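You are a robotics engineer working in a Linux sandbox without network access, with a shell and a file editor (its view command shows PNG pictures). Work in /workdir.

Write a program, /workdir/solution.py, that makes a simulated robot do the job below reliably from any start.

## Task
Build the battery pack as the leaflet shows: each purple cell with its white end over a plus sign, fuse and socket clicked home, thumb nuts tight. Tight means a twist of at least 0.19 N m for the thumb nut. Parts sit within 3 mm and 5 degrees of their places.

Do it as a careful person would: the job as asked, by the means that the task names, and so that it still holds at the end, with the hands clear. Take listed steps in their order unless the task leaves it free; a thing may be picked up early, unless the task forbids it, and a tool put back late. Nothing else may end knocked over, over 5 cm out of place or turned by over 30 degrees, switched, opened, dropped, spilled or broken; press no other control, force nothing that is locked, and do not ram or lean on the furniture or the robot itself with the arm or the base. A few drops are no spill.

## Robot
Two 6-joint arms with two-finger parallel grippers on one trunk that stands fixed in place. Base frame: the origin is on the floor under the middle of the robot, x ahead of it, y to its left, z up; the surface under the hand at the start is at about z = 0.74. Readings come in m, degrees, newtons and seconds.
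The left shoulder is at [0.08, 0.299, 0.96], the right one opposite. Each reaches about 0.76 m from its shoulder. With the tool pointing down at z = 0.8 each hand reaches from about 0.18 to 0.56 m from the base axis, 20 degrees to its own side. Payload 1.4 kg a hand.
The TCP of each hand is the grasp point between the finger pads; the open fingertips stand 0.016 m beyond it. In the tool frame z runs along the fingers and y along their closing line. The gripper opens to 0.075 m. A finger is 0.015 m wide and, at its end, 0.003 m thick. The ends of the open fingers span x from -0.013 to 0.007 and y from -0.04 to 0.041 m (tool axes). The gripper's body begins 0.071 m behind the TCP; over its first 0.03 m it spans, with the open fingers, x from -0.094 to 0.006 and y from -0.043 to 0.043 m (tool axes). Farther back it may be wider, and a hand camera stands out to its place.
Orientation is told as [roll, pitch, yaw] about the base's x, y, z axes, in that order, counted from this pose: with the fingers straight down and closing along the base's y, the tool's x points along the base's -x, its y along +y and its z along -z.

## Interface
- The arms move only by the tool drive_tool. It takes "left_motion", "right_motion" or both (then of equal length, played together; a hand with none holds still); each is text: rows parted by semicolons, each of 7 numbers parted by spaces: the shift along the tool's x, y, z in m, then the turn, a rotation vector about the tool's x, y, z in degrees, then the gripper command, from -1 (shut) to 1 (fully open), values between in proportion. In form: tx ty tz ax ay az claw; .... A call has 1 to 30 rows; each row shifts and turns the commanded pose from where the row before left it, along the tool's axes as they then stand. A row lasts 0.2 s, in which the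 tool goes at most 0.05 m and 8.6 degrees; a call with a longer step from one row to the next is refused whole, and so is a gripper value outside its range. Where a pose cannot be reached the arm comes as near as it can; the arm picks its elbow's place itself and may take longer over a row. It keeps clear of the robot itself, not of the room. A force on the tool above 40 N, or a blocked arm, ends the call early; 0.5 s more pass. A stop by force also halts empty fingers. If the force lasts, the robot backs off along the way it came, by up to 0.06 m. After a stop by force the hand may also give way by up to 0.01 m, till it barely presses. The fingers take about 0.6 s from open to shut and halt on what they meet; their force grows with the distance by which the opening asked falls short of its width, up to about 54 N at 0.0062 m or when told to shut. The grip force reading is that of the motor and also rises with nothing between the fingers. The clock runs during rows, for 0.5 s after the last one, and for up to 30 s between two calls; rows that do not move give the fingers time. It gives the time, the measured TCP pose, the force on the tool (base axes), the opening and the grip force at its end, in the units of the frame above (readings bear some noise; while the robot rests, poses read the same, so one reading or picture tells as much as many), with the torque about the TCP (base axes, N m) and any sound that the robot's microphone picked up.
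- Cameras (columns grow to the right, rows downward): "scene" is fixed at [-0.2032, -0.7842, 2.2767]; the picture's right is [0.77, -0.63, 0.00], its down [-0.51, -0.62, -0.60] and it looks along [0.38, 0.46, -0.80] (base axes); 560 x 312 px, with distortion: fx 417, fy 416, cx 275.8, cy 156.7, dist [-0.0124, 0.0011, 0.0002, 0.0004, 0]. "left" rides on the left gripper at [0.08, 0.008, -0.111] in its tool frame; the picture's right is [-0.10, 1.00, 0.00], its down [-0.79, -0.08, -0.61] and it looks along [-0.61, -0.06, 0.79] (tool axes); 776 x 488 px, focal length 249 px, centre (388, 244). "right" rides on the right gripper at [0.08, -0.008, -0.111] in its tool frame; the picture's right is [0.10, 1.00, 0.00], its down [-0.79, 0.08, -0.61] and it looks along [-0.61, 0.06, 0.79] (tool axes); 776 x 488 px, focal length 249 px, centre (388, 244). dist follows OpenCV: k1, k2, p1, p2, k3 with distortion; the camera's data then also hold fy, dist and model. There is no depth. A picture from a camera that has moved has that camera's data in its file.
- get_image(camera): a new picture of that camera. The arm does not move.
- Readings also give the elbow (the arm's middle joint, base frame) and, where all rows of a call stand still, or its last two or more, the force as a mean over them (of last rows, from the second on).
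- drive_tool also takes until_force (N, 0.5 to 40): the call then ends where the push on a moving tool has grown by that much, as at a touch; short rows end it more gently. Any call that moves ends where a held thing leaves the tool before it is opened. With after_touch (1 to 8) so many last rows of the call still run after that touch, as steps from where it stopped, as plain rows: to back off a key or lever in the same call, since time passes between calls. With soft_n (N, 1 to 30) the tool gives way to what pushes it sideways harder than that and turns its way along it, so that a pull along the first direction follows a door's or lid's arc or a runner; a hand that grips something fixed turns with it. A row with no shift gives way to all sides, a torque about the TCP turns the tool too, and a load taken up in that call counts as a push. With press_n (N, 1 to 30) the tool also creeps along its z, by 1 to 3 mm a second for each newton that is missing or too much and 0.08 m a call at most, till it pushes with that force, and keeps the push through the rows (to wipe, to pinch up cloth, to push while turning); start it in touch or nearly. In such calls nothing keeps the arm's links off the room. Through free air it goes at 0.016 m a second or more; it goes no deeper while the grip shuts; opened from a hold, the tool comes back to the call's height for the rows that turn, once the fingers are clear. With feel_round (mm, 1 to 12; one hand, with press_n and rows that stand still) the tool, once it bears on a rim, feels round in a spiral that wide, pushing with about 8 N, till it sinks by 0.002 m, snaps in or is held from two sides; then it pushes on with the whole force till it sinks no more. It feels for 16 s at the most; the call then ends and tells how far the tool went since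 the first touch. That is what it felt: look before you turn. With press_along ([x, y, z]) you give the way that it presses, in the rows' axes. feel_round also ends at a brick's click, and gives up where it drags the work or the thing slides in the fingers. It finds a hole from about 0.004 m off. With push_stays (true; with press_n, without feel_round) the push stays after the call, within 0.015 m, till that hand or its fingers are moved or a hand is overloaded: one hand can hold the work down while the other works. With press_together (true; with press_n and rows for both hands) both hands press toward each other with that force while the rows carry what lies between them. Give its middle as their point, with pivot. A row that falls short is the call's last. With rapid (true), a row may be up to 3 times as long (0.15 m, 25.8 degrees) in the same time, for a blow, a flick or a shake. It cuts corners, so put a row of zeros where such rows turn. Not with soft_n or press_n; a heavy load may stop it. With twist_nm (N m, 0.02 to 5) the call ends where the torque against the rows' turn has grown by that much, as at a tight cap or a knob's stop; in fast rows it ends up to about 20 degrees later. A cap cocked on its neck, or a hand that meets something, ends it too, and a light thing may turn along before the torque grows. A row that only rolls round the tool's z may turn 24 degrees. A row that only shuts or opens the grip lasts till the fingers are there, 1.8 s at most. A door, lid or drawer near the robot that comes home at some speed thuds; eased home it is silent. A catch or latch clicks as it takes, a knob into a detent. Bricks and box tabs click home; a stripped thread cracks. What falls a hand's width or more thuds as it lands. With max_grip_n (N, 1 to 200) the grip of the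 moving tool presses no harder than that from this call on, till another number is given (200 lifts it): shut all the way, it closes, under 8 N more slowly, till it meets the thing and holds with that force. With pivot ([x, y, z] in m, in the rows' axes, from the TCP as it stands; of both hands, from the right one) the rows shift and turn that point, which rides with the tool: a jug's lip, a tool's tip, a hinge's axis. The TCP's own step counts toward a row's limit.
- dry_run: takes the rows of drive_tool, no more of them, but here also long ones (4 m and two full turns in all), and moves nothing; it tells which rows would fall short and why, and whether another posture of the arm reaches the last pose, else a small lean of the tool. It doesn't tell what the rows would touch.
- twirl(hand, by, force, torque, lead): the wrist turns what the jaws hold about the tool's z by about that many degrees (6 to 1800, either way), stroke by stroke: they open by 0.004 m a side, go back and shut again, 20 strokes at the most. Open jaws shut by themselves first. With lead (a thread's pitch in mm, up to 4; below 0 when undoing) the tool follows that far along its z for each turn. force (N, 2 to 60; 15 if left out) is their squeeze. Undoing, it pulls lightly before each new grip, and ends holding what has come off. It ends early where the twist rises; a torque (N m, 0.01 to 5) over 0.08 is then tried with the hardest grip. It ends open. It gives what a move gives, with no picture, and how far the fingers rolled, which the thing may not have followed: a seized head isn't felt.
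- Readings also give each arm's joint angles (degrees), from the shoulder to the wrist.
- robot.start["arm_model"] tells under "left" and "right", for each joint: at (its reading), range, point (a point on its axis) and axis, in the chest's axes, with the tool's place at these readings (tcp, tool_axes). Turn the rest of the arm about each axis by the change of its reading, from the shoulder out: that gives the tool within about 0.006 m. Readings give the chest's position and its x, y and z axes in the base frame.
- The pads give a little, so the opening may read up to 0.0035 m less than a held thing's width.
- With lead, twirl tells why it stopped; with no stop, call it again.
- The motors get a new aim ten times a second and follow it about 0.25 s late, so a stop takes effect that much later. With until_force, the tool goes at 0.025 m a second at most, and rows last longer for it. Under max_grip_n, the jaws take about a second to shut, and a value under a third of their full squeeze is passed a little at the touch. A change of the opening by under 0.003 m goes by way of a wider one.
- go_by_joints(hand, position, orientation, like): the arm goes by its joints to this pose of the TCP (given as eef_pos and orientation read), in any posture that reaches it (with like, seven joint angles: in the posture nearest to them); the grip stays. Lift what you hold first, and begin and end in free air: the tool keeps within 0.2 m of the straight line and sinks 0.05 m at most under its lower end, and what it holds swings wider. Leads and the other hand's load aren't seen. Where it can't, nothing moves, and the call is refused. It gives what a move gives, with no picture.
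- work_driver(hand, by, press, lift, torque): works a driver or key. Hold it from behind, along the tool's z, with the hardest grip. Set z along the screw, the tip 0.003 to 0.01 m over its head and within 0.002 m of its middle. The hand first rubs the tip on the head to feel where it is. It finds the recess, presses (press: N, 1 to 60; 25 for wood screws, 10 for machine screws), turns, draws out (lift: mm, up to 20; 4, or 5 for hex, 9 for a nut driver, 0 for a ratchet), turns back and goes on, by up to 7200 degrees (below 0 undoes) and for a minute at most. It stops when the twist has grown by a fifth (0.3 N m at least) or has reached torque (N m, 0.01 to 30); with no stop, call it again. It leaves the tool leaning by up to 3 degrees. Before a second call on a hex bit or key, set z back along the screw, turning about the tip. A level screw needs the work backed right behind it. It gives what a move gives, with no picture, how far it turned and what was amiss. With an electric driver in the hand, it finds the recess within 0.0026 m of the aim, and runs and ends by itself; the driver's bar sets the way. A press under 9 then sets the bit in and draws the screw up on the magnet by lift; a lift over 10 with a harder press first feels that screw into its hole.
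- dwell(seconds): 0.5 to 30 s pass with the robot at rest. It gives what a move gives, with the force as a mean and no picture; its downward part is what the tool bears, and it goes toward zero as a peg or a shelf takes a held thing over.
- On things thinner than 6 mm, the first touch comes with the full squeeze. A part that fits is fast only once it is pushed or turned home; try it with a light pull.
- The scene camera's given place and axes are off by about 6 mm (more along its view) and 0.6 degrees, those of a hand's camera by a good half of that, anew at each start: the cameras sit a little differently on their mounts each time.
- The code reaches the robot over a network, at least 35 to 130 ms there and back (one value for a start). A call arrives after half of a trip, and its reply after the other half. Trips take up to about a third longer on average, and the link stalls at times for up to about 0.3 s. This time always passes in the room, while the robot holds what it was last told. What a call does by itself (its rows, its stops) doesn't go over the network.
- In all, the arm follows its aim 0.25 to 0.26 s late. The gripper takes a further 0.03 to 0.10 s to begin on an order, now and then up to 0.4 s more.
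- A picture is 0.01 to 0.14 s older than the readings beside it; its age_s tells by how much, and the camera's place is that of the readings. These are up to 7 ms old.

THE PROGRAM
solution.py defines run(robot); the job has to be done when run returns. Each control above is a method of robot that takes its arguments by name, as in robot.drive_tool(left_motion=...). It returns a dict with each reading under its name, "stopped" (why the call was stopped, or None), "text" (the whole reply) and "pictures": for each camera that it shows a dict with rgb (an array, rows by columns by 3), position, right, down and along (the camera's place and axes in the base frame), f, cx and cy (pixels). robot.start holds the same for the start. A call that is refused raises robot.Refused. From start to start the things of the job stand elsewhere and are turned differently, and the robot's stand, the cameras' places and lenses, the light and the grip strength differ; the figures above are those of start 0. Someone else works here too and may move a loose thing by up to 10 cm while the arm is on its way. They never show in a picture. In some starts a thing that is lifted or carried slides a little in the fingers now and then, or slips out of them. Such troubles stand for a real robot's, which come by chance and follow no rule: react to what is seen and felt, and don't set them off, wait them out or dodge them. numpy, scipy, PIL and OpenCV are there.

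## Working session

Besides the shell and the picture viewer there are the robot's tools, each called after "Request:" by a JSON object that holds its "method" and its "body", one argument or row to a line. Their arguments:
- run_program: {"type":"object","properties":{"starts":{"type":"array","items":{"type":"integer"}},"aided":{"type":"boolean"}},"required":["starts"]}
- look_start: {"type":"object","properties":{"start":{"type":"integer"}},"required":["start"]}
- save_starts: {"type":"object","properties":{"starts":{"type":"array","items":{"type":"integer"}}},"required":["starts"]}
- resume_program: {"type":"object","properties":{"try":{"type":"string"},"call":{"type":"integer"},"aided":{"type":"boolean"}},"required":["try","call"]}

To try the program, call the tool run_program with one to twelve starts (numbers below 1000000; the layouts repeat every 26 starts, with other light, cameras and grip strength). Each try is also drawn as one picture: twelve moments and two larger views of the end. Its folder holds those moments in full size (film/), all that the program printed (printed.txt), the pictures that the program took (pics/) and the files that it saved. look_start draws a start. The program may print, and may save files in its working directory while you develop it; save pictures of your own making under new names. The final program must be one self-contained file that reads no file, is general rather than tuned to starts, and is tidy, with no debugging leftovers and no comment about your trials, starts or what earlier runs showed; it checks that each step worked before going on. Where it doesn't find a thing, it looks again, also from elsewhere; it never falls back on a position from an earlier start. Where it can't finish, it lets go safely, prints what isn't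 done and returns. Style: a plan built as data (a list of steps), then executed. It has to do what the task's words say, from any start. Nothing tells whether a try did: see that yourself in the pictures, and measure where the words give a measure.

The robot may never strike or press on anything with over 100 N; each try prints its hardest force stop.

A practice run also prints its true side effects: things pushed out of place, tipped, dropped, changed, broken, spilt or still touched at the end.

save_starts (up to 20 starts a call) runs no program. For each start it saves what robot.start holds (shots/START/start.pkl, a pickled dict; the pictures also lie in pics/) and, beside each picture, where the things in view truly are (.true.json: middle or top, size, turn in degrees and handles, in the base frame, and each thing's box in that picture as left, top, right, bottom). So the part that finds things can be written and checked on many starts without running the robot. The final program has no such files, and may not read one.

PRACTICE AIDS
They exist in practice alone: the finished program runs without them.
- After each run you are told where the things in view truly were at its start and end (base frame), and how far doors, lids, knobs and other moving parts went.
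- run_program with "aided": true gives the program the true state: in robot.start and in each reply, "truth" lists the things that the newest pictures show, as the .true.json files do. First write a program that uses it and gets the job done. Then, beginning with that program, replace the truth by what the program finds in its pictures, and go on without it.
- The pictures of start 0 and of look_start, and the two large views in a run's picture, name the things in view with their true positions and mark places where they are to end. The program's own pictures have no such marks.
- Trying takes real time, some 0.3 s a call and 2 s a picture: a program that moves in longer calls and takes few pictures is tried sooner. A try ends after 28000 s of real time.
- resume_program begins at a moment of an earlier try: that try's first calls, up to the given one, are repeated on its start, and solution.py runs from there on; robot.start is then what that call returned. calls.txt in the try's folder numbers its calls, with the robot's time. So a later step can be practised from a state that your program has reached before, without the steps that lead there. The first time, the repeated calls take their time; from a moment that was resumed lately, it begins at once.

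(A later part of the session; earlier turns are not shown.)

```bash
cd /workdir/dev; cat src/h_find.py src/i_survey.py
```

```text
from g_scene import *  # dev

# ---------------------------------------------------------------- finding things


def quality(fit):
    return np.sqrt(fit.share * fit.agreement) * min(1.0, fit.count / 40)


def best_views(views, place, count):
    """Views that show a place from near by, and from different sides."""
    views = [view for view in views if view.tints_at(place) != UNSEEN]
    ways = np.array([view.camera[:3, 3] - place for view in views]).reshape(-1, 3)
    cost = np.log(np.linalg.norm(ways, axis=1)) + 1.5 * np.maximum(0.75 - unit(ways)[:, 2], 0)
    chosen = []
    while len(chosen) < min(count, len(views)):
        chosen.append(cost.argmin())
        cost += 0.5 * np.exp(-np.sum((unit(ways) - unit(ways[chosen[-1]])) ** 2, 1) / 0.2)
        cost[chosen[-1]] = np.inf
    return [views[i] for i in chosen]


def tipped_by(kind, at, rest):
    """The turn, as a rotation vector, that would bring the thing to lie in that way."""
    ups = (at @ kind.twins)[:, :3, :3] @ rest[2, :3]
    up = ups[ups[:, 2].argmax()]
    return unit(np.cross(up, Z) + 1e-9 * X) * np.arccos(np.clip(up[2], -1, 1))


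def lies_level(thing, within=0.05):
    return min(np.linalg.norm(tipped_by(thing.kind, thing.pose, rest)) for rest in thing.kind.all_rests) < within


def squared_up(kind, at):
    """The pose with a round thing's free turn taken out, and made level if it nearly is."""
    if kind.spin is not None:
        options = at @ turn(kind.spin, np.arange(0, 360, 0.5))
        at = options[(20 * options[:, 2, 2] + options[:, 0, 0] + 20 * options[:, 2, 0] * (kind is NUT)).argmax()]
    tip = min((tipped_by(kind, at, rest) for rest in kind.all_rests), key=np.linalg.norm)
    return nudged(at, np.r_[0, 0, 0, tip]) if np.linalg.norm(tip) * kind.size.max() < 2.2 else at


def locate(scene, thing, views, mm=8.0, degrees=8.0, doubt=True, rise=4.0, lean=None):
    """The best fit of a thing near its pose. In doubt, it may also be tipped, or turned so that it looks alike.

    The fit's score also asks that the thing rests on something, and favours its usual way of lying.
    The bar has nothing but its outline, so it must also be dark inside, and is doubted on dark ground.
    A nut's outline is much the same either way up, so its score also asks for the bore in the right place.
    Which way round a socket lies, only its triangle and its holes tell."""
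    kind = thing.kind
    if not views:
        raise Trouble("no camera gets a sight of the %s" % kind.name)
    others = scene.behind(thing, thing.place, 40 + kind.size.max() / 2)
    lean = lean or (degrees if kind.holds else 0.3)
    prior = stiffness(np.array([mm, mm, rise if kind.holds else 1.5]), np.array([lean, lean, degrees]))

    def attempt(at):
        fit = Fit(views, kind.shape, at, prior, others, (4.5, 3, 1.5), 160 if len(views) > 2 else 300, 1.6 * mm)
        skin = apply(fit.pose, kind.skin[:, :3])
        gap = min([skin[:, 2].min()] + [other.distance(skin).min() for other in scene.things if other is not thing])
        fit.score = quality(fit) / (1 + (max(gap - 3, -2.5 - gap, 0) / 7) ** 2)
        fit.score *= 1 if np.linalg.norm(tipped_by(kind, fit.pose, kind.rests[0])) < 1 else 0.9
        fit.score *= 0.75 if scene.is_tall(fit.pose[:3, 3]) and kind.tint in (BLACK, DARK) else 1
        if kind is BAR:
            tints = np.array([view.tints_at(apply(at, grid(0, range(-90, 91, 10), 0))) for view, at in zip(views, fit.own)])
            darkness = np.isin(tints, (DARK, BLACK)).sum() / max((tints != UNSEEN).sum(), 1)
            fit.score *= min(0.45 + darkness, 0.7 if scene.is_dark(fit.pose[:3, 3]) else 1)
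            note("     dark", darkness, fit.score)  # dev
        return fit

    def marking(fit, turned=UPRIGHT):
        return np.mean([view.marking(kind.shape, at @ turned, others) for view, at in zip(views, fit.own)])

    def merit(fit):
        return fit.score + (7 * marking(fit) if kind.holds and kind is not FUSE else 0)

    def likeliest(fit):
        return max([fit] + [attempt(fit.pose @ other) for other in kind.likenesses[1:]], key=merit)

    best = attempt(thing.pose)
    if doubt and best.score < 0.6 and kind.size.max() > 100 and not lies_level(thing):
        rolled = thing.pose @ turn(Y, np.array([-36, -16, 16, 36] + [144, 180, 216] * (kind in PLATES)))
        best = max([best, *map(attempt, rolled)], key=lambda fit: fit.score)
    if doubt and best.score > 0.15:
        if best.score < 0.7 and kind in (SOCKET, FUSE):
            turned = [shift(*thing.place) @ turn(Z, yaw) @ shift(*-thing.place) @ thing.pose for yaw in range(30, 180, 30)]
            best = max([best, *map(attempt, turned)], key=lambda fit: fit.score)
        if best.score < 0.7 and kind.holds and kind.size.max() > 100:
            best = max([best, *(attempt(best.pose @ shift(y=along)) for along in (-18, 18))], key=lambda fit: fit.score)
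        best = likeliest(best)
        if 0.3 < best.score < (0.72 if kind is NUT else 0.6) and kind.size.max() < 100:
            tipped = max((attempt(nudged(best.pose, np.r_[0, 0, 2, 0.3 * axis])) for axis in (X, -X, Y, -Y)), key=merit)
            best = likeliest(tipped) if merit(tipped) > merit(best) else best
        if kind is NUT:
            best.score = merit(best)
    if kind is SOCKET:
        if best.score > 0.4: log("    marks", best.score, [round(1000 * marking(best, turned)) for turned in kind.likenesses], len(views))  # dev
        best.pose = best.pose @ max(kind.likenesses, key=lambda turned: marking(best, turned) + 0.001 * (turned is UPRIGHT))
    best.pose = squared_up(kind, best.pose)
    return best


def clash(thing, others):
    """Whether one of the others, of the same colour, is where the thing would be."""
    kind = thing.kind
    core = apply(thing.pose, np.outer((0, -0.3, 0.3), kind.size * (kind.size == kind.size.max())) + 2 * Z)
    core[:, 2] = np.maximum(core[:, 2], 3)
    tints = (BLACK, DARK) if kind is BAR else (kind.tint,)
    return any(other.kind.tint in tints and bool(other.kind.holds) == bool(kind.holds)
               and other.distance(core).min() < 0.5 for other in others)


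def guesses(scene, overhead, kind, count):
    """Things of a kind that lie level on the bench, as the overhead maps suggest them; the likeliest first."""
    small, rated = kind.size.max() < 100, []
    for k, rest in enumerate(kind.rests):
        for match, at in overhead.search(kind.pattern(rest), np.arange(0, 360, 8 if small else 3), count + (15 if small else 80), 16):
            if match > 0.3 and scene.on_bench(at[:3, 3]):
                mistakable = kind.tint in (BLACK, DARK) and any(
                    thing.kind in (MAT, TRAY, CASE) and thing.distance(at[None, :3, 3] + 3 * Z)[0] < 6 for thing in scene.things)
                rated.append((match - 0.25 * (k > 0) - 0.3 * mistakable - 0.3 * scene.is_tall(at[:3, 3]),
                              shift(z=scene.ground(at[:3, 3])) @ at @ rest))
    return [Thing(kind, at) for _, at in sorted(rated, key=lambda entry: -entry[0])]


class Leftovers:
    """What a view shows beyond the known things: for each paint, how much each spot of the picture speaks for it.

    Wide fields of one tint say little, as they are larger than any part. There is a lenient and a strict vote."""

    STEP = 3

    def __init__(self, view, things):
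        tints, square = view.tints[1::self.STEP, 1::self.STEP], np.ones((3, 3), np.uint8)
        pixels = self.STEP * np.indices(tints.shape)[::-1].reshape(2, -1).T + 1
        depth, _, paint, _ = view.trace([(thing.kind.shape, thing.pose) for thing in things], view.rays(pixels))
        expected = cv2.dilate(LIKELY_TINTS[paint].reshape(*tints.shape, -1).astype(np.uint8), square)
        new = np.where(np.take_along_axis(expected, tints[..., None], 2)[..., 0], 0.15, 1.0) * LIKELY_TINTS[:, tints]
        new *= 1 - np.array([cv2.blur(layer, (27, 27)) for layer in new]) ** 2
        strict = np.where(LIKELY_TINTS[:, tints], new, np.where(PAINT_TINTS[:, tints], -0.2, -0.6)) * (tints != UNSEEN)
        lenient = 0.4 * strict + 0.6 * np.array([cv2.dilate(layer, square) for layer in strict])
        votes = np.array([np.maximum(lenient, 0.2 * lenient), strict], np.float32)
        self.view, self.votes = view, np.pad(votes, ((0, 0), (0, 0), (1, 1), (1, 1)))
        self.depth = np.pad(depth.reshape(tints.shape), 1)

    def vote(self, local, paints, strict):
        """The votes for points of these paints, given in the camera's frame. Hidden ones get none."""
        cells = (self.view.pixels(local) + 0.5) / self.STEP + 1
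        column, row = np.moveaxis(cells.clip(0, np.array(self.depth.shape[::-1]) - 1).astype(int), -1, 0)
        return self.votes[int(strict), paints, row, column] * (local[..., 2] < self.depth[row, column] + 6)

    def rate(self, kind, poses, strict):
        """How much of what is left over a thing would account for, in each of the poses."""
        middles, normals, paints = kind.patches
        seen = (inv(self.view.camera) @ poses).astype(np.float32)
        eyes = -(seen[:, None, :3, 3] @ seen[:, :3, :3])
        weights = np.maximum((unit(eyes - middles) * normals).sum(2), 0) * np.where(USUAL_TINTS[paints] == GREY, 0.3, 1)
        return (weights * self.vote(middles @ seen[:, :3, :3].transpose(0, 2, 1) + seen[:, None, :3, 3], paints, strict)).mean(1)


def best_apart(scores, places, count, each):
    """The numbers of the best scores, with at most `each` from one square of the bench."""
    order, taken = [], collections.Counter()
    for i in np.argsort(-scores):
        square = tuple(places[i, :2] // 50)
        taken[square] += 1
        order += [i] * (taken[square] <= each)
        if len(order) == count:
            break
    return order


def hunt(scene, views, kind, low, high):
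    """Things of a kind in an area, however they lie, that would account for what the views show beyond the known things.

    Poses drawn at random where the thing's colour is left over are bettered by ever smaller jolts, and by half turns.
    They score best where many views agree, and where they rest on something."""
    def support(places):
        return (((places[:, None] > lows - 10) & (places[:, None] < highs + 10))[..., :2].all(2) * highs[:, 2]).max(1)

    def rated(poses, strict):
        lowest = (poses[:, 2, :3] @ corners[:3]).min(1) + poses[:, 2, 3]
        afloat = np.maximum(-2 - lowest, lowest - support(poses[:, :3, 3]) - 4).clip(0)
        rates = np.array([sight.rate(kind, poses, strict) for sight in sights])
        return (rates / np.sqrt(np.abs(rates) + 0.02)).sum(0) - afloat / 50

    def jolted(poses, mm, degrees):
        angles = np.radians(degrees) * np.minimum(1, 60 / (kind.size.sum() - kind.size))
        flips = np.pi * np.eye(25, 3)[random.integers(25, size=len(poses))]
        turns = Rotation.from_rotvec(random.normal(0, angles, flips.shape)) * Rotation.from_rotvec(flips)
        poses = poses.copy()
        poses[:, :3, :3] = poses[:, :3, :3] @ turns.as_matrix()
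        poses[:, :3, 3] += random.normal(0, mm, flips.shape)
        return poses

    random, sights = np.random.default_rng(len(views)), [Leftovers(view, scene.things) for view in views]
    corners = np.c_[grid(*kind.shape.bounds.T), np.ones(8)].T
    lows, highs = np.array([thing.bounds() for thing in scene.things], np.float32).transpose(1, 0, 2)
    spots = np.mgrid[low[0]:high[0]:5, low[1]:high[1]:5, 3:70:5].reshape(3, -1).T.astype(np.float32)
    spots = spots[scene.on_bench(spots) & ~scene.is_tall(spots)]
    spots = spots[spots[:, 2] < support(spots) + 28]
    if not (len(spots) and views):
        return
    votes = sum(sight.vote(apply(inv(sight.view.camera), spots), paint_numbers(kind.shape)[0], False) for sight in sights)
    poses = turn(Z, random.uniform(0, 360, 9000)) @ random.choice(kind.all_rests, 9000)
    poses[:, :3, 3] = spots[random.choice(best_apart(votes, spots, 300, 25), len(poses))]
    poses = jolted(poses, 3, 20)
    poses = poses[best_apart(rated(poses, False), poses[:, :3, 3], 48, 12)]
    for size in np.geomspace(1, 0.08, 36):
        tries = np.r_[poses, jolted(np.tile(poses, (40, 1, 1)), 8 * size, 25 * size)]
        scores = rated(tries, size < 0.35).reshape(-1, len(poses))
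        poses = tries.reshape(*scores.shape, 4, 4)[scores.argmax(0), np.arange(len(poses))]
        poses = poses[best_apart(scores.max(0), poses[:, :3, 3], max(int(0.97 * len(poses)), 20), 8)]
    note("   hunt", np.sort(scores.max(0))[::-1][:5].round(2).tolist())  # dev
    while len(poses):
        yield Thing(kind, poses[0])
        ends = poses[:, None] @ kind.twins @ corners
        poses = poses[np.abs(ends - poses[0] @ corners).max((2, 3)).min(1) > 10 + 10 * (kind.spin is not None)]


def plain_score(kind):
    """The score from which a thing is plainly there."""
    return 0.7 if kind.size.max() < 100 else 0.55


def rate(scene, views, things, count, most):
    """Fits at most so many guessed things to the views, till `count` of them are plainly there. Gives the fitted ones."""
    scored, plain = [], []
    for thing in things:
        best = best_views(views, thing.place, 5)
        if best and not clash(thing, scene.things + plain):
            fit = locate(scene, thing, best)
            thing.pose, thing.score = fit.pose, fit.score
            scored.append(thing)
            note("  ", thing.kind.name, fit.share, fit.agreement, fit.score, fit.count, fit.pose[:3, 3].round())  # dev
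            if fit.score > plain_score(thing.kind) and not clash(thing, plain):
                plain.append(thing)
            if len(plain) == count or len(scored) == most:
                break
    return scored


def find(scene, overhead, wanted):
    """Adds to the scene what it lacks and the overhead maps show; `wanted` tells how many there are of each kind."""
    def lacking(kind):
        return wanted[kind] - sum(thing.kind is kind for thing in scene.things)

    scored = [thing for kind in filter(lacking, wanted) for thing in rate(
        scene, overhead.views, guesses(scene, overhead, kind, wanted[kind]), lacking(kind), 2 * lacking(kind) + 5)]
    for thing in sorted(scored, key=lambda thing: -thing.score):
        if thing.score > 0.38 and lacking(thing.kind) and not clash(thing, scene.things):
            thing.sure = thing.score > 0.75 and thing.kind not in (FUSE, SOCKET, BOARD)
            scene.things.append(thing)
from h_find import *  # dev

# ---------------------------------------------------------------- looking round

# Rows of places for the first look round: x, and how far the hand tips forward.
NEAR_ROWS = ((250, -8), (370, 0))
FAR_ROWS = ((470, 15), (520, 30))
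WORK_DEPTH = 300.0
SWEEP_YS = {"left": (410, 200, 0), "right": (-500, -290, -90)}
INVENTORY = ({MAT: 1, TRAY: 1}, {BAR: 1, LID: 1},
             {RED_PLATE: 1, BLUE_PLATE: 1, CELL: 8, FUSE: 1, NUT: 4, SOCKET: 1, BOARD: 1})
HELD_BACK = 18.0
JOINT_WEIGHTS = np.array([2, 1.5, 1, 1, 1, 0.7])


def spot_housing(views, hint=None):
    """The view that shows the housing best, and the fit to it."""
    area = ((300, -420), (720, 320)) if hint is None else (hint[:2, 3] - (110, 230), hint[:2, 3] + (110, 230))
    matches = [(*match, view) for view in views for match in
               Overhead([view], *area).search(HOUSING_PATTERN, np.arange(-20, 21, 2), 1, 0)]
    matches = [match[1:] for match in sorted(matches, key=lambda match: -match[0])[:4]]
    matches += [] if hint is None else [(hint, view) for view in best_views(views, hint[:3, 3], 2)]
    fits = [(view, fit_housing(view, at, 0.75)) for at, view in matches]
    note("   spot", [(round(f.share, 2), f.count, f.pose[:3, 3].round()) for v, f in fits])  # dev
    fits = [(view, fit) for view, fit in fits if fit.share > 0.5 and fit.support > 150]
    return max(fits, key=lambda pair: pair[1].share * pair[1].support, default=None)


class Lookout:
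    """Moves the arms about with empty hands, and keeps the scene true to what their cameras show."""

    def __init__(self, robot):
        self.arms = [Arm(robot, side) for side in ("left", "right")]
        self.scene, self.housing, self.working, self.area, self.farthest = Scene(), None, self.arms[1], None, np.inf

    def go(self, arm, joints, opening=FULL_GAP, points=None, skip=()):
        """Takes an arm to a joint pose, once the other arm is out of its way. The points are those that need room."""
        if self.working not in (None, arm):
            self.park()
        self.working = arm
        points = hand_points(opening) if points is None else points
        if arm.astray:
            arm.get_bearings()
        if opening > arm.opening + 5 and self.scene.clearance(arm.tool, points, skip)[0] < 8:
            arm.follow(self.scene.raised(arm, arm.goal, arm.tool[2, 3] + 40))
        arm.opening = opening
        way = self.scene.way(arm, joints, points, skip)
        if arm.follow(way, 36) and np.linalg.norm((arm.tool - arm.meant)[:3, 3]) < HELD_BACK:
            return
        reason = arm.stopped or "it is held back"
        if not arm.stopped or "force" in reason:
            self.scene.cruise = min(max(self.scene.cruise + 40, 100), 145)
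        if not arm.stopped:
            arm.follow(way[::-1])
        raise Trouble("the %s arm was stopped on its way: %s" % (arm.side, reason))

    def park(self):
        arm = self.working
        if arm:
            self.go(arm, arm.joints_for(tool_pose((230, 470 * arm.sign, 230), 40 * arm.sign)))
            self.working = None

    def sweep(self, arm, rows, aside=0.0, ys=None):
        """Pictures from rows of places high above the bench; each is drawn back till it is in reach."""
        views = []
        for k, y in enumerate(np.add(ys or SWEEP_YS[arm.side], aside)):
            for x, forward in rows[::(-1) ** k]:
                yaw = 0.4 * heading((x, y) - arm.model.foot[:2])
                tools = np.array([tool_pose((min(x, self.farthest) - back, y, 190), yaw, forward)
                                  for back in range(0, 200, 10)])
                joints = arm.joints_for(tools)
                easy = (arm.model.slack(joints) > 6) & (self.scene.clearance(tools, hand_points(FULL_GAP)) > 0)
                if easy.any():
                    with contextlib.suppress(Trouble):
                        self.go(arm, joints[easy.argmax()], (75, 50, 25, 8)[len(views) % 4], hand_points(FULL_GAP))
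                        views.append(arm.look())
        return views

    def first_look(self, arm):
        """An arm's first pictures, and how well they tell its camera's seat."""
        views = self.sweep(arm, NEAR_ROWS)
        arm.balance, information = colour_balance(views), measure_mount(arm, views)
        for view in views:
            arm.situate(view)
        glimpse = Scene()
        glimpse.chart(views, 0)
        self.farthest = glimpse.corner[0] + WORK_DEPTH
        return views + self.sweep(arm, FAR_ROWS), information

    def first_sightings(self, views):
        """Each arm's best sight of the housing. One that has none looks again, where the other has seen it."""
        sightings = {arm: spot_housing([view for view in views if view.arm is arm]) for arm in self.arms}
        for aside, arm in itertools.product((0, -70, 70), self.arms[::-1]):
            if not sightings[arm]:
                hint = next((sighting[1].pose for sighting in sightings.values() if sighting), None)
                if hint is None:
                    more = self.sweep(arm, FAR_ROWS, aside or 35)
                else:
                    x, y = hint[:2, 3]
                    more = self.sweep(arm, ((x - 70, 0), (x - 15, 10)), aside, (y + 70 * arm.sign, y))
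                sightings[arm] = spot_housing(more, hint)
                views += more
        if not all(sightings.values()):
            raise Trouble("the housing was not found")
        return list(sightings.values())

    def circle_housing(self, arm, seen):
        """Pictures of the housing from postures as unlike as can be, to each other and to those seen from."""
        options = np.vstack([self.scene.viewpoints(arm, apply(self.housing.pose, (0, y, 15)),
                                                   [(40, 0, 70), (45, 0, 130), (50, 0, 200)])[0] for y in (-90, 0, 90)])
        chosen, views = [], []
        for _ in range(9):
            apart = np.linalg.norm((options[:, None] - (seen + chosen)) * JOINT_WEIGHTS, axis=2).min(1)
            chosen.append(options[apart.argmax()])
        while chosen:
            with contextlib.suppress(Trouble):
                self.go(arm, chosen.pop(np.abs(chosen - arm.joints).sum(1).argmin()))
                views.append(arm.look())
        return views

    def survey(self):
        """Calibrates the arms and finds all things. Gives the side of the plus sign in each of the cells' places."""
        views, mounts = zip(*map(self.first_look, self.arms))
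        views = sum(views, [])
        sightings = self.first_sightings(views)
        first = sightings[0][1].pose
        calibration = Calibration(self.arms, dict(zip(self.arms, mounts)),
                                  shift(*first[:2, 3], JIG_LIFT) @ turn(Z, heading(first[:3, 0])))
        for view, fit in sightings:
            calibration.add(view, fit)
        calibration.take(views)
        self.housing = Thing(CASE, calibration.housing)
        self.scene.things.append(self.housing)
        self.scene.chart(views, TALLEST_PART)
        self.area = (self.scene.corner[0] - 40, WHOLE_BENCH[0][1]), (self.housing.place[0] + 190, self.scene.corner[1] + 40)
        for arm in self.arms[::-1]:
            views += self.circle_housing(arm, [view.joints for view in views if view.arm is arm])
        calibration.take(views)
        self.housing.pose = calibration.housing
        log("H", self.housing.place, heading(self.housing.pose[:3, 0]), [(len(calibration.sightings[a]), np.sqrt((calibration.misses(a) ** 2).mean()).round(2), round(a.sharpness, 2)) for a in self.arms])  # dev
        overhead = Overhead(views, *self.area)
        for wanted in INVENTORY * 2:
            find(self.scene, overhead, wanted)
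        self.scene.things += [Thing(RACK, thing.pose) for thing in self.scene.things
                              if thing.kind in PLATES and thing.place[2] > 18]
        self.scene.chart(views, 0)
        log("found", len(self.scene.things), " ".join("%s%.2f" % (t.kind.name[:3], t.score) for t in self.scene.things))  # dev
        self.views = views  # dev
        dark = overhead.share((BLACK, DARK), 12)
        marks = apply(self.housing.pose, grid((22, 26, -22, -26), CELL_YS, 0)).reshape(2, 2, -1, 3)
        log("marks", dark[overhead.cells(marks)].mean(1).round(2).tolist())  # dev
        return np.where(np.subtract(*dark[overhead.cells(marks)].mean(1)) > 0, 1, -1)
```

View /workdir/runs/042_start38/film.png

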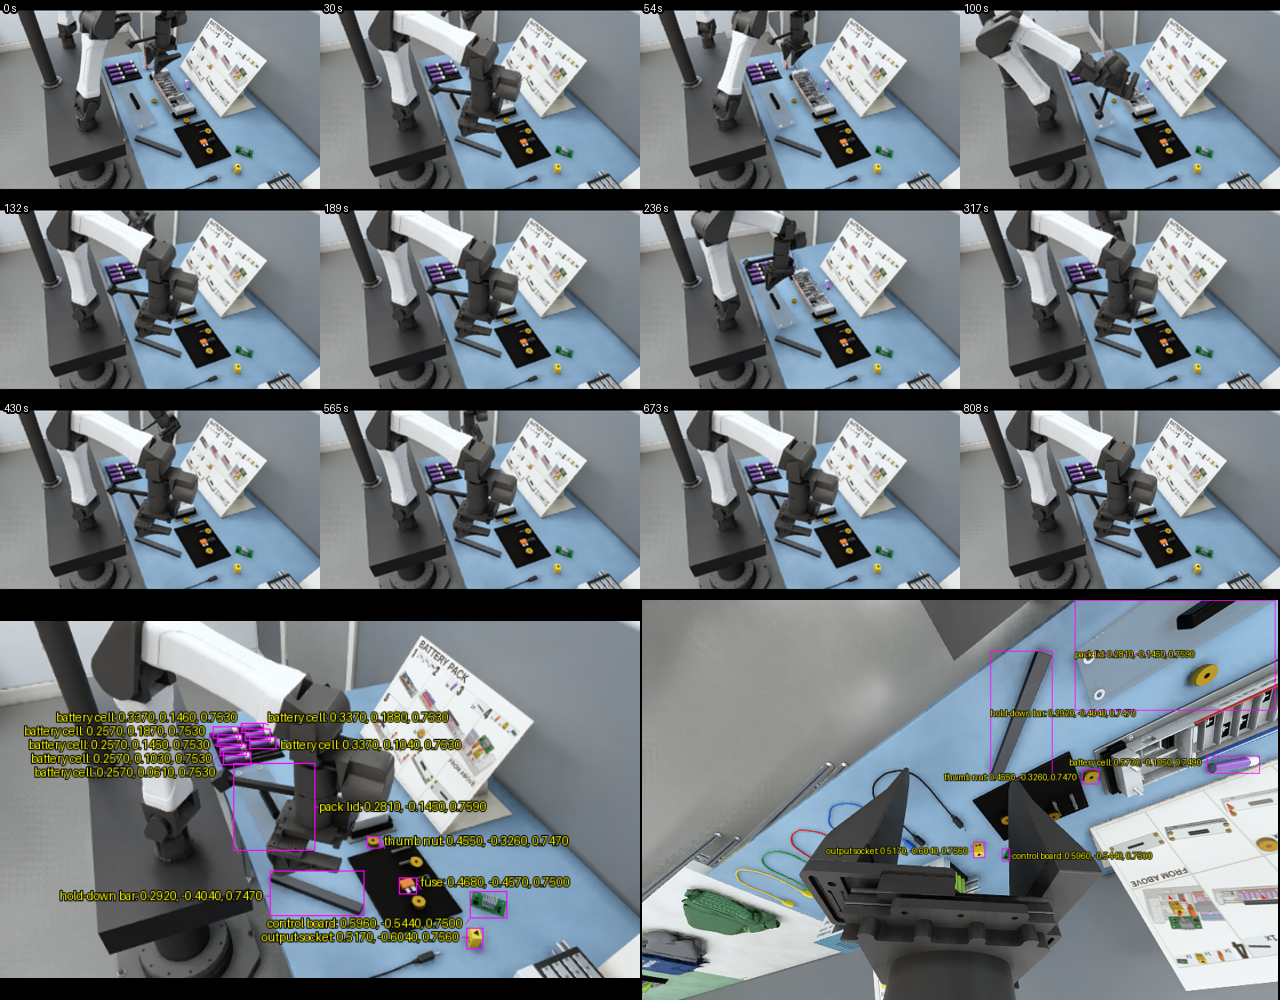

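```bash
cd /workdir/dev; cat rec.py | head -70; ls ../runs/042_start38/pics | head -4; cat ../runs/042_start38/pics/$(ls ../runs/042_start38/pics | grep json | head -1); for s in 37 38 43 49 30 55; do python - <<E
import re
L=[l.split() for l in open('/workdir/runs/042_start$s/calls.txt')]
t=[float(l[1]) for l in L]
import numpy as np
d=np.diff(t);print($s,len(L),sum(l[3]=='get_image' for l in L),'gaps>=20',(d>=20).sum(),d[d>=20].round())
E
done
```

```text
import pickle,numpy as np,cv2,glob,os,time
class Recorder:
    """logs calls and replies (pictures by number) so that a run can be replayed offline"""
    def __init__(s,robot,n0=0):
        s._r=robot;s.start=robot.start;s.Refused=robot.Refused;s.f=open('rec.pkl','wb');s.n=n0;s._dump('start',{},robot.start);s.truth=robot.start.get('truth')
    def _dump(s,name,kw,r):
        r=dict(r)
        if r.get('pictures'): r['pictures']={k:{**p,'rgb':s.n if name!='start' else cv2.imencode('.png',p['rgb'])[1]} for k,p in r['pictures'].items()}
        pickle.dump((name,kw,r),s.f);s.f.flush()
    def __getattr__(s,name):
        def call(**kw):
            r=getattr(s._r,name)(**kw);s.n+=1;s._dump(name,kw,r);s.last=r
            if r.get('truth'): s.truth=r['truth']
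            return r
        return call
def folder(run): return sorted(glob.glob('/workdir/runs/%s*'%run))[0] if not os.path.isdir(run) else run
def log(run):
    L=[];f=open(folder(run)+'/rec.pkl','rb')
    try:
        while 1: L.append(pickle.load(f))
    except (EOFError,pickle.UnpicklingError): pass
    F=sorted(glob.glob(folder(run)+'/pics/*.png'),key=lambda f:int(os.path.basename(f).split('_')[0]));G=[l for l in L if l[0]=='get_image']
    F=[f for f in F if not os.path.basename(f).startswith('000_')];F=F[len(F)-len(G):] if len(F)>len(G) else F
    for l,f in zip(G,F): l[2]['pictures'][l[1]['camera']]['rgb']=f
    for k,p in L[0][2].get('pictures',{}).items():
        if isinstance(p['rgb'],int): p['rgb']=folder(run)+'/pics/000_%s.png'%k
    return L
def fill(run,r):
    r=dict(r)
    if r.get('pictures'): r['pictures']={k:{**p,'rgb':np.ascontiguousarray(cv2.imread(p['rgb'])[...,::-1]) if isinstance(p['rgb'],str) else cv2.imdecode(p['rgb'],1)} for k,p in r['pictures'].items()}
    return r
class End(BaseException): pass
class Replay:
    class Refused(Exception): pass
    def __init__(s,run,stop=None): s.run=run;s.L=log(run);s.start=fill(run,s.L[0][2]);s.n=0;s.stop=stop
    def __getattr__(s,name):
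        def call(**kw):
            k=s.n+1
            if name=='get_image':
                while k<len(s.L) and s.L[k][0]!=name: k+=1
            elif k<len(s.L) and s.L[k][0]=='get_image': return s.last
            if k>=len(s.L) or (s.stop and k>s.stop): raise End()
            s.n=k;r=fill(s.run,s.L[k][2])
            if name!='get_image': s.last=r
            return r
        return call
000_left.json
000_left.png
000_right.json
000_right.png
{"position": [0.1748, 0.1057, 1.1174], "right": [0.1081, 0.9941, -0.0056], "down": [0.7929, -0.0828, 0.6037], "along": [0.5996, -0.0698, -0.7972], "f": 249.2, "cx": 388.0, "cy": 244.0, "age_s": 0.026}37 1269 234 gaps>=20 1 [32.]
38 381 182 gaps>=20 7 [23. 35. 32. 32. 34. 32. 33.]
43 1354 261 gaps>=20 2 [29. 20.]
49 763 261 gaps>=20 5 [33. 28. 30. 30. 34.]
30 862 205 gaps>=20 1 [34.]
55 1310 280 gaps>=20 3 [24. 29. 36.]
```

```bash
cd /workdir/dev; cat src/c_vision.py
```

```text
from a_geom import *  # dev

# ---------------------------------------------------------------- fitting shapes to pictures

UNSEEN, OTHER, BENCH, PALE, GREY, DARK, BLACK, RED, ORANGE, YELLOW, GREEN, BLUE, PURPLE = range(13)
# What things are made of: a typical colour, and the tints that it shows in pictures, the usual one first.
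PAINTS = {
    "background": ((110, 150, 185), (UNSEEN, *range(1, 13))),
    "hand": ((50, 52, 58), (UNSEEN, DARK, BLACK, GREY)),
    "plastic": ((185, 188, 192), (GREY, PALE, DARK)),
    "base": ((150, 152, 155), (GREY, PALE, DARK)),
    "floor": ((120, 122, 126), (GREY, PALE, DARK)),
    "steel": ((215, 215, 220), (GREY, PALE, DARK, BENCH, OTHER)),
    "white": ((225, 226, 228), (GREY, PALE)),
    "hole": ((100, 125, 150), (UNSEEN, *range(1, 13))),
    "ink": ((22, 22, 24), (BLACK, DARK)),
    "slate": ((62, 65, 72), (DARK, BLACK, GREY)),
    "red": ((200, 50, 45), (RED,)),
    "blue": ((40, 75, 170), (BLUE,)),
    "purple": ((135, 70, 190), (PURPLE,)),
    "orange": ((220, 100, 30), (ORANGE, RED)),
    "yellow": ((205, 175, 25), (YELLOW,)),
    "brass": ((150, 115, 25), (YELLOW, ORANGE, BLACK, OTHER)),
    "bore": ((50, 30, 5), (UNSEEN, *range(1, 13))),
    "green": ((50, 115, 65), (GREEN,))}
PAINT_COLOURS = np.array([colour for colour, _ in PAINTS.values()], float)
PAINT_TINTS = np.array([np.isin(np.arange(13), tints) for _, tints in PAINTS.values()])
LIKELY_TINTS = np.array([np.isin(np.arange(13), tints[:2]) for _, tints in PAINTS.values()])
LIKELY_TINTS[0, [BENCH, PALE]] = True
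USUAL_TINTS = np.array([tints[0] for _, tints in PAINTS.values()])


@functools.lru_cache(maxsize=64)
def paint_numbers(shape):
    return np.array([list(PAINTS).index(name) for name in shape.paints])


class View:
    """A picture, with the camera's pose and the shapes of the hand that hide part of it."""

    def __init__(self, picture, camera):
        self.rgb = cv2.GaussianBlur(np.ascontiguousarray(picture["rgb"]), (0, 0), 0.6)
        self.focal = picture["f"]
        self.centre = np.array([picture["cx"], picture["cy"]]) - 0.5
        self.camera = camera
        self.riders, self.sighting, self.balance, self.contrast = [], None, np.ones(3, np.float32), 1.0

    def pixels(self, local):
        return local[..., :2] / np.maximum(local[..., 2:], 1e-6) * self.focal + self.centre

    def project(self, points):
        return self.pixels(apply(inv(self.camera), points))

    def rays(self, pixels):
        flat = (np.asarray(pixels) - self.centre) / self.focal
        return np.concatenate([flat, np.ones_like(flat[..., :1])], -1)

    def on_level(self, pixels, height):
        """Where the pixels' rays meet the level plane at that height."""
        rays = self.rays(pixels) @ self.camera[:3, :3].T
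        return self.camera[:3, 3] + rays * (height - self.camera[2, 3]) / np.minimum(rays[..., 2:], -1e-6)

    def inside(self, pixels, margin=3):
        return ((pixels > margin) & (pixels < np.array(self.rgb.shape[1::-1]) - 1 - margin)).all(-1)

    def sample(self, pixels):
        if not pixels.size:
            return np.zeros((*pixels.shape[:-1], 3))
        pixels = pixels.astype(np.float32)
        return cv2.remap(self.rgb, pixels[..., 0], pixels[..., 1], cv2.INTER_LINEAR,
                         borderMode=cv2.BORDER_REPLICATE).astype(np.float32)

    def tints(self):
        """The kind of colour at each pixel."""
        hue, saturation, value = cv2.split(cv2.cvtColor(self.rgb * self.balance / 185, cv2.COLOR_RGB2HSV))
        bluish = (hue > 192) & (hue < 232)
        vivid = (saturation > 0.42) & (value > 0.22)
        rules = {RED: vivid & ((hue < 11) | (hue > 335)),
                 ORANGE: vivid & (hue < 31),
                 YELLOW: vivid & (hue < 64),
                 GREEN: (saturation > 0.25) & (value > 0.2) & (hue > 108) & (hue < 175),
                 PURPLE: (saturation > 0.25) & (value > 0.22) & (hue > 245) & (hue < 310),
                 BLUE: vivid & (hue > 200) & (hue < 245) & (saturation > 0.63),
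                 BLACK: value < 0.2,
                 BENCH: bluish & (saturation > 0.27) & (value > 0.5),
                 DARK: (value < 0.55) & (saturation < 0.36),
                 PALE: bluish & (saturation > 0.15),
                 GREY: saturation < 0.2}
        tints = np.select(list(rules.values()), list(rules), OTHER).astype(np.uint8)
        rows, columns = tints.shape
        coarse = np.mgrid[2:rows:4, 2:columns:4][::-1].transpose(1, 2, 0)
        hand = (self.trace([], self.rays(coarse.reshape(-1, 2)))[1] >= 0).reshape(coarse.shape[:2])
        hand = cv2.dilate(hand.astype(np.uint8), np.ones((3, 3), np.uint8))
        tints[cv2.resize(hand, (columns, rows), interpolation=cv2.INTER_NEAREST) > 0] = UNSEEN
        return tints

    def tints_at(self, points):
        local = apply(inv(self.camera), points)
        pixels = self.pixels(local)
        seen = (local[..., 2] > 20) & self.inside(pixels, 0)
        column, row = np.moveaxis(np.rint(pixels * seen[..., None]).astype(int), -1, 0)
        return np.where(seen, self.tints[row, column], UNSEEN)

    def marking(self, shape, at, others):
        """How much of a body's picture shows the marks that it should, less those that should show but don't."""
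        corners = self.project(apply(at, shape.corners))
        pixels = grid(*np.linspace(corners.min(0), corners.max(0), 36).T)
        pixels = pixels[self.inside(pixels)]
        _, which, paint, _ = self.trace([(shape, at), *others], self.rays(pixels))
        own = paint_numbers(shape)[0]
        plain, marks = (which == 0) & (paint == own), (which == 0) & (paint != own)
        if not (plain.any() and marks.any()):
            return 0.0
        strength = self.sample(pixels[None])[0] * self.balance @ (PAINT_COLOURS[own] - PAINT_COLOURS[own].mean())
        return (0.6 - np.clip(strength[marks] / max(np.median(strength[plain]), 1), 0, 1.2)).sum() / (which == 0).sum()

    def trace(self, bodies, rays):
        """Depth, body number, paint and expected colour for rays in the camera's frame."""
        depth, which = np.full(len(rays), np.inf), np.full(len(rays), -1)
        paint, light = np.zeros(len(rays), int), np.ones(len(rays))
        bodies = list(bodies) + [(shape, self.camera @ at) for shape, at in self.riders]
        for number, (shape, at) in enumerate(bodies):
            eye = inv(at) @ self.camera
            turned = rays @ eye[:3, :3].T
            near = np.flatnonzero(shape.may_meet(eye[:3, 3], turned))
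            if len(near):
                reach, solid, normal = shape.cast(eye[:3, 3], turned[near])
                first = reach < depth[near]
                hit = near[first]
                depth[hit], which[hit] = reach[first], number
                paint[hit] = paint_numbers(shape)[solid[first]]
                light[hit] = 0.7 + 0.3 * normal[first] @ at[2, :3]
        return depth, which, paint, PAINT_COLOURS[paint] * light[:, None]


def colour_balance(views):
    """Gains that give the bench its usual colour in the pictures of one camera."""
    colours = []
    for view in views:
        pixels = view.project(view.camera[:3, 3] * [1, 1, 0] + grid(range(-60, 121, 10), range(-150, 151, 10), 0))
        colours.append(view.sample(pixels[None, view.inside(pixels)])[0])
    colours = np.vstack(colours).astype(np.float32)
    hue, saturation, value = cv2.cvtColor(colours[None], cv2.COLOR_RGB2HSV)[0].T
    bench = (hue > 185) & (hue < 235) & (saturation > 0.22) & (saturation < 0.62) & (value > 80)
    bench &= saturation >= np.percentile(saturation[bench], 30)
    return (PAINT_COLOURS[0] / np.median(colours[bench], 0)).astype(np.float32)


class Edges:
    """The edges of one body that a view should show, and what lies on either side of each.

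    Of a body in the hand's shade, any face may be the darker one."""

    SIDES = np.array([1, -1])[:, None, None]

    def __init__(self, view, shape, at, others=(), most=700, margin=3.0, shaded=False):
        self.view, self.shaded = view, shaded
        seen = inv(view.camera) @ at
        points, tangents = shape.outline(inv(seen)[:3, 3])
        local = apply(seen, points)
        keep = np.flatnonzero((local[:, 2] > 25) & view.inside(view.pixels(local)))
        runs = np.abs(tangents[keep]).argmax(1)
        rare_first = np.random.default_rng(0).random(len(keep)) * np.bincount(runs, minlength=3)[runs]
        keep = keep[np.argsort(rare_first)[:4 * most]]
        bodies = [(shape, at)] + list(others)
        depth = view.trace(bodies, local[keep] / local[keep, 2:])[0]
        keep = keep[depth > local[keep, 2] - 0.08]
        pixels = view.pixels(local[keep])
        run = view.pixels(local[keep] + 0.1 * tangents[keep] @ seen[:3, :3].T) - pixels
        normals = unit(run[:, ::-1] * [1, -1])
        probes = (pixels + self.SIDES * normals).reshape(-1, 2)
        depth, which, paint, colour = (a.reshape(2, len(keep), *a.shape[1:])
                                       for a in view.trace(bodies, view.rays(probes)))
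        colour = np.where(paint[..., None] == 0, view.sample(pixels + margin * self.SIDES * normals),
                          colour / view.balance)
        step = colour[0] - colour[1]
        covered = ((which > 0) & (depth < local[keep, 2] - 1.5)).any(0)
        plain = (np.linalg.norm(step, axis=1) > 40) | (which < 0).any(0)
        good = np.flatnonzero(plain & ~covered & (which == 0).any(0))[:most]
        self.index, self.paint = keep[good], paint[:, good]
        self.points, self.normals, self.step = points[self.index], normals[good], step[good]
        self.found, self.weight = pixels[good], np.zeros(len(good))

    def tints_agree(self, at, moves):
        """For each move in the picture, side and edge: whether the tint there is what it should be."""
        allowed = PAINT_TINTS[self.paint]
        allowed[..., [OTHER, DARK, BLACK]] |= self.shaded
        for side in (0, 1):
            bare = np.flatnonzero(self.paint[side] == 0)
            allowed[side, bare, USUAL_TINTS[self.paint[1 - side, bare]]] = False
        probes = self.view.project(apply(at, self.points)) + np.where(
            self.paint == 0, 2.6, 1.6 + 0.7 * self.shaded)[..., None] * self.SIDES * self.normals
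        column, row = np.moveaxis(np.rint(probes).astype(int) + np.array(moves, int)[:, None, None], -1, 0)
        rows, columns = self.view.tints.shape
        tints = self.view.tints[row.clip(0, rows - 1), column.clip(0, columns - 1)]
        return allowed[[[0], [1]], np.arange(len(self.points)), tints]

    def slid(self, at, mm):
        """The pose, moved across the view by `mm` at most, at which the tints agree best."""
        if len(self.points) < 8:
            return at
        middle = apply(at, self.points.mean(0))
        scale = apply(inv(self.view.camera), middle)[2] / self.view.focal
        stride = max(1, int(mm / scale / 6))
        moves = grid(*[np.arange(-7, 8) * stride] * 2)
        moves = moves[np.hypot(*moves.T) * scale < mm]
        score = self.tints_agree(at, moves).mean((1, 2)) - 0.003 * np.hypot(*moves.T) * scale
        return shift(*self.view.camera[:3, :2] @ moves[score.argmax()] * scale) @ at

    def search(self, at, reach):
        """Finds each edge within `reach` pixels of where the pose puts it."""
        pixels = self.view.project(apply(at, self.points))
        offsets = np.arange(-reach - 1, reach + 1.1, 0.5)
        profile = self.view.sample(pixels[:, None] + offsets[:, None] * self.normals[:, None])
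        change = (profile[:, 2:] - profile[:, :-2]) / self.view.contrast
        slope = (change * unit(self.step)[:, None]).sum(2)
        if self.shaded:
            slope = np.where((self.paint[0] == self.paint[1])[:, None], np.abs(slope), slope)
        slope *= np.clip(slope / (np.linalg.norm(change, axis=2) + 1e-6) / 0.7, 0, 1)
        before, here, after = slope[:, :-2], slope[:, 1:-1], slope[:, 2:]
        offsets = offsets[2:-2]
        full = 0.3 * np.maximum(np.linalg.norm(self.step, axis=1, keepdims=True), 30)
        strength = np.minimum(here / full, 1) * ((here > before) & (here >= after) & (here > 4))
        peak = (strength * np.exp(-0.7 * (offsets / reach) ** 2)).argmax(1)
        pick = np.arange(len(peak)), peak
        bend = np.minimum(before[pick] - 2 * here[pick] + after[pick], -1e-6)
        fine = np.clip(0.25 * (before[pick] - after[pick]) / bend, -0.3, 0.3)
        self.found = pixels + (offsets[peak] + fine)[:, None] * self.normals
        self.weight = np.clip((strength[pick] - 0.15) / 0.5, 0, 1)

    def misses(self, at):
        return ((self.view.project(apply(at, self.points)) - self.found) * self.normals).sum(1)

    def equations(self, at, scale):
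        """Robust normal equations for a nudge of the body's pose."""
        world = apply(at, self.points)
        local = apply(inv(self.view.camera), world)
        slant = (self.normals * local[:, :2]).sum(1) / local[:, 2]
        rate = (np.c_[self.normals, -slant] * self.view.focal / local[:, 2:]) @ self.view.camera[:3, :3].T
        jacobian = np.c_[rate, np.cross(world - at[:3, 3], rate)]
        miss = self.misses(at)
        weight = self.weight / (1 + (miss / scale) ** 2) ** 2
        return (jacobian.T * weight) @ jacobian, -(jacobian.T * weight) @ miss

    def support(self, at):
        return (self.weight / (1 + (self.misses(at) / 0.9) ** 4)).sum()


def stiffness(mm, degrees, axes=np.eye(3)):
    """The information matrix of a pose that is known to so many mm and degrees along the axes."""
    spread = np.r_[np.ones(3) * mm, np.radians(np.ones(3) * degrees)]
    frame = np.kron(np.eye(2), axes)
    return frame @ np.diag(spread ** -2.0) @ frame.T


class Fit:
    """The pose of a shape that best matches the edges in the views, starting from a guess.

    Where there are several views, each may see the shape a little off, as its camera is.
    With `slide`, the colours first place it in each view, within so many mm."""

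    def __init__(self, views, shape, guess, prior, others=(), reaches=(6, 3, 1.5), most=700, slide=0, shaded=False):
        own = [Edges(view, shape, guess, others, 120).slid(guess, slide) if slide else guess for view in views]
        at = own[0] if len(views) == 1 else guess
        firm = stiffness(1.4, 0.3) if len(views) > 1 else stiffness(0.003, 0.001)
        for stage, reach in enumerate(reaches):
            if stage == 0 or np.abs(difference(at, traced) * [1, 1, 1, 40, 40, 40]).max() > 1:
                traced = at
                self.edges = [Edges(view, shape, seen, others, most, reach + 1, shaded)
                              for view, seen in zip(views, own)]
            for _ in range(2):
                for edges, seen in zip(self.edges, own):
                    edges.search(seen, reach)
                for scale in (0.8 * reach, 0.5 * reach):
                    terms = [edges.equations(seen, scale) for edges, seen in zip(self.edges, own)]
                    normals, pulls = np.array([t[0] for t in terms]), np.array([t[1] for t in terms])[..., None]
                    gaps = difference(np.array(own), at)[..., None]
                    apart = np.linalg.norm(gaps[:, :3], axis=1, keepdims=True)
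                    tie = firm / (1 + (apart / max(3, np.median(apart))) ** 2)
                    gains = np.linalg.inv(normals + tie)
                    self.information = (tie @ gains @ normals).sum(0)
                    pull = (tie @ gains @ (pulls + normals @ gaps)).sum(0)[:, 0] + prior @ difference(guess, at)
                    step = np.linalg.solve(self.information + prior, pull)
                    steps = gains @ (pulls + tie @ (step[:, None] - gaps))
                    at, own = nudged(at, step), [nudged(seen, delta[:, 0]) for seen, delta in zip(own, steps)]
        self.pose, self.own = at, own
        self.count = sum(len(edges.points) for edges in self.edges)
        self.support = sum(edges.support(seen) for edges, seen in zip(self.edges, own))
        self.share = self.support / max(self.count, 1)

    def agreement(self):
        """The share of the edges that have the right tints on both sides."""
        return sum(edges.tints_agree(seen, [(0, 0)]).all(1).sum()
                   for edges, seen in zip(self.edges, self.own)) / max(self.count, 1)


class Overhead:
    """The views merged into maps of a patch of the bench, as if seen from straight above."""

    def __init__(self, views, low, high, step=2.0):
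        self.views, self.low, self.step = views, np.array(low[:2], float), step
        self.x, self.y = (np.arange(a, b, step, dtype=np.float32) for a, b in zip(low[:2], high))
        self.layers = {}

    def layer(self, view, height):
        """The view's tint at each cell of the level plane at that height."""
        seen = inv(view.camera) @ shift(*self.low, height)
        plane = seen[:3, [1, 0, 3]] * [self.step, self.step, 1]
        lens = np.array([[view.focal, 0, view.centre[0]], [0, view.focal, view.centre[1]], [0, 0, 1]])
        return cv2.warpPerspective(view.tints, lens @ plane, (len(self.y), len(self.x)),
                                   flags=cv2.WARP_INVERSE_MAP | cv2.INTER_NEAREST)

    def weights(self):
        """For each view, how much it counts at each cell: the more, the steeper it looks down on it."""
        cameras = np.array([view.camera[:3, 3] for view in self.views], np.float32)
        return [np.rint(255 * (z * z / ((self.x[:, None] - x) ** 2 + (self.y - y) ** 2 + z * z)) ** 3).astype(np.uint8)
                for x, y, z in cameras]

    def share(self, tints, height):
        """At each cell, the share of the views that show one of the tints."""
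        if height not in self.layers:
            votes = np.zeros((13, len(self.x) * len(self.y)), np.uint16)
            for view, weight in zip(self.views, self.weights):
                near = np.flatnonzero(weight > 1)
                votes[self.layer(view, height).ravel()[near], near] += weight.ravel()[near]
            votes[UNSEEN] = 0
            self.layers[height] = (votes * (np.float32(255) / (votes.sum(0, np.float32) + 1))).astype(np.uint8)
        return self.layers[height][list(tints)].sum(0, np.float32).reshape(len(self.x), -1) / 255

    def cells(self, points):
        index = np.rint((points[..., :2] - self.low) / self.step).astype(int)
        return np.clip(index[..., 0], 0, len(self.x) - 1), np.clip(index[..., 1], 0, len(self.y) - 1)

    def search(self, pattern, yaws, count, apart):
        """The best matches of a pattern, as (score, level pose on the bench), `apart` mm from each other.

        A pattern lists (weight, tints, height, points); its first entry tells where to try it."""
        maps = [self.share(tints, height) for _, tints, height, _ in pattern]
        anchor = pattern[0][3].mean(0)
        near = cv2.blur(maps[0], (5, 5))[::2, ::2]
        spots = np.argwhere(near > 0.25 * min(near.max(), 0.8) + 0.01) * 2
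        if not len(spots):
            return []
        border = int(260 / self.step)
        width = len(self.y) + 2 * border
        maps = [np.pad(shares, border).ravel() for shares in maps]
        scores = np.zeros((len(yaws), len(spots)), np.float32)
        for k, axes in enumerate(turn(Z, yaws)[:, :2, :2]):
            for shares, (weight, _, _, points) in zip(maps, pattern):
                offsets = np.rint((points - anchor) @ axes.T / self.step).astype(int) + border
                scores[k] += weight * shares[(offsets @ [width, 1])[:, None] + spots @ [width, 1]].mean(0)
        scores /= sum(max(entry[0], 0) for entry in pattern)
        spots = spots * self.step + self.low
        best, matches = scores.max(0), []
        while len(matches) < count and best.max() > 0:
            i = best.argmax()
            matches.append((best[i], shift(*spots[i]) @ turn(Z, yaws[scores[:, i].argmax()]) @ shift(*-anchor)))
            best[np.linalg.norm(spots - spots[i], axis=1) < apart] = 0
        return matches
```

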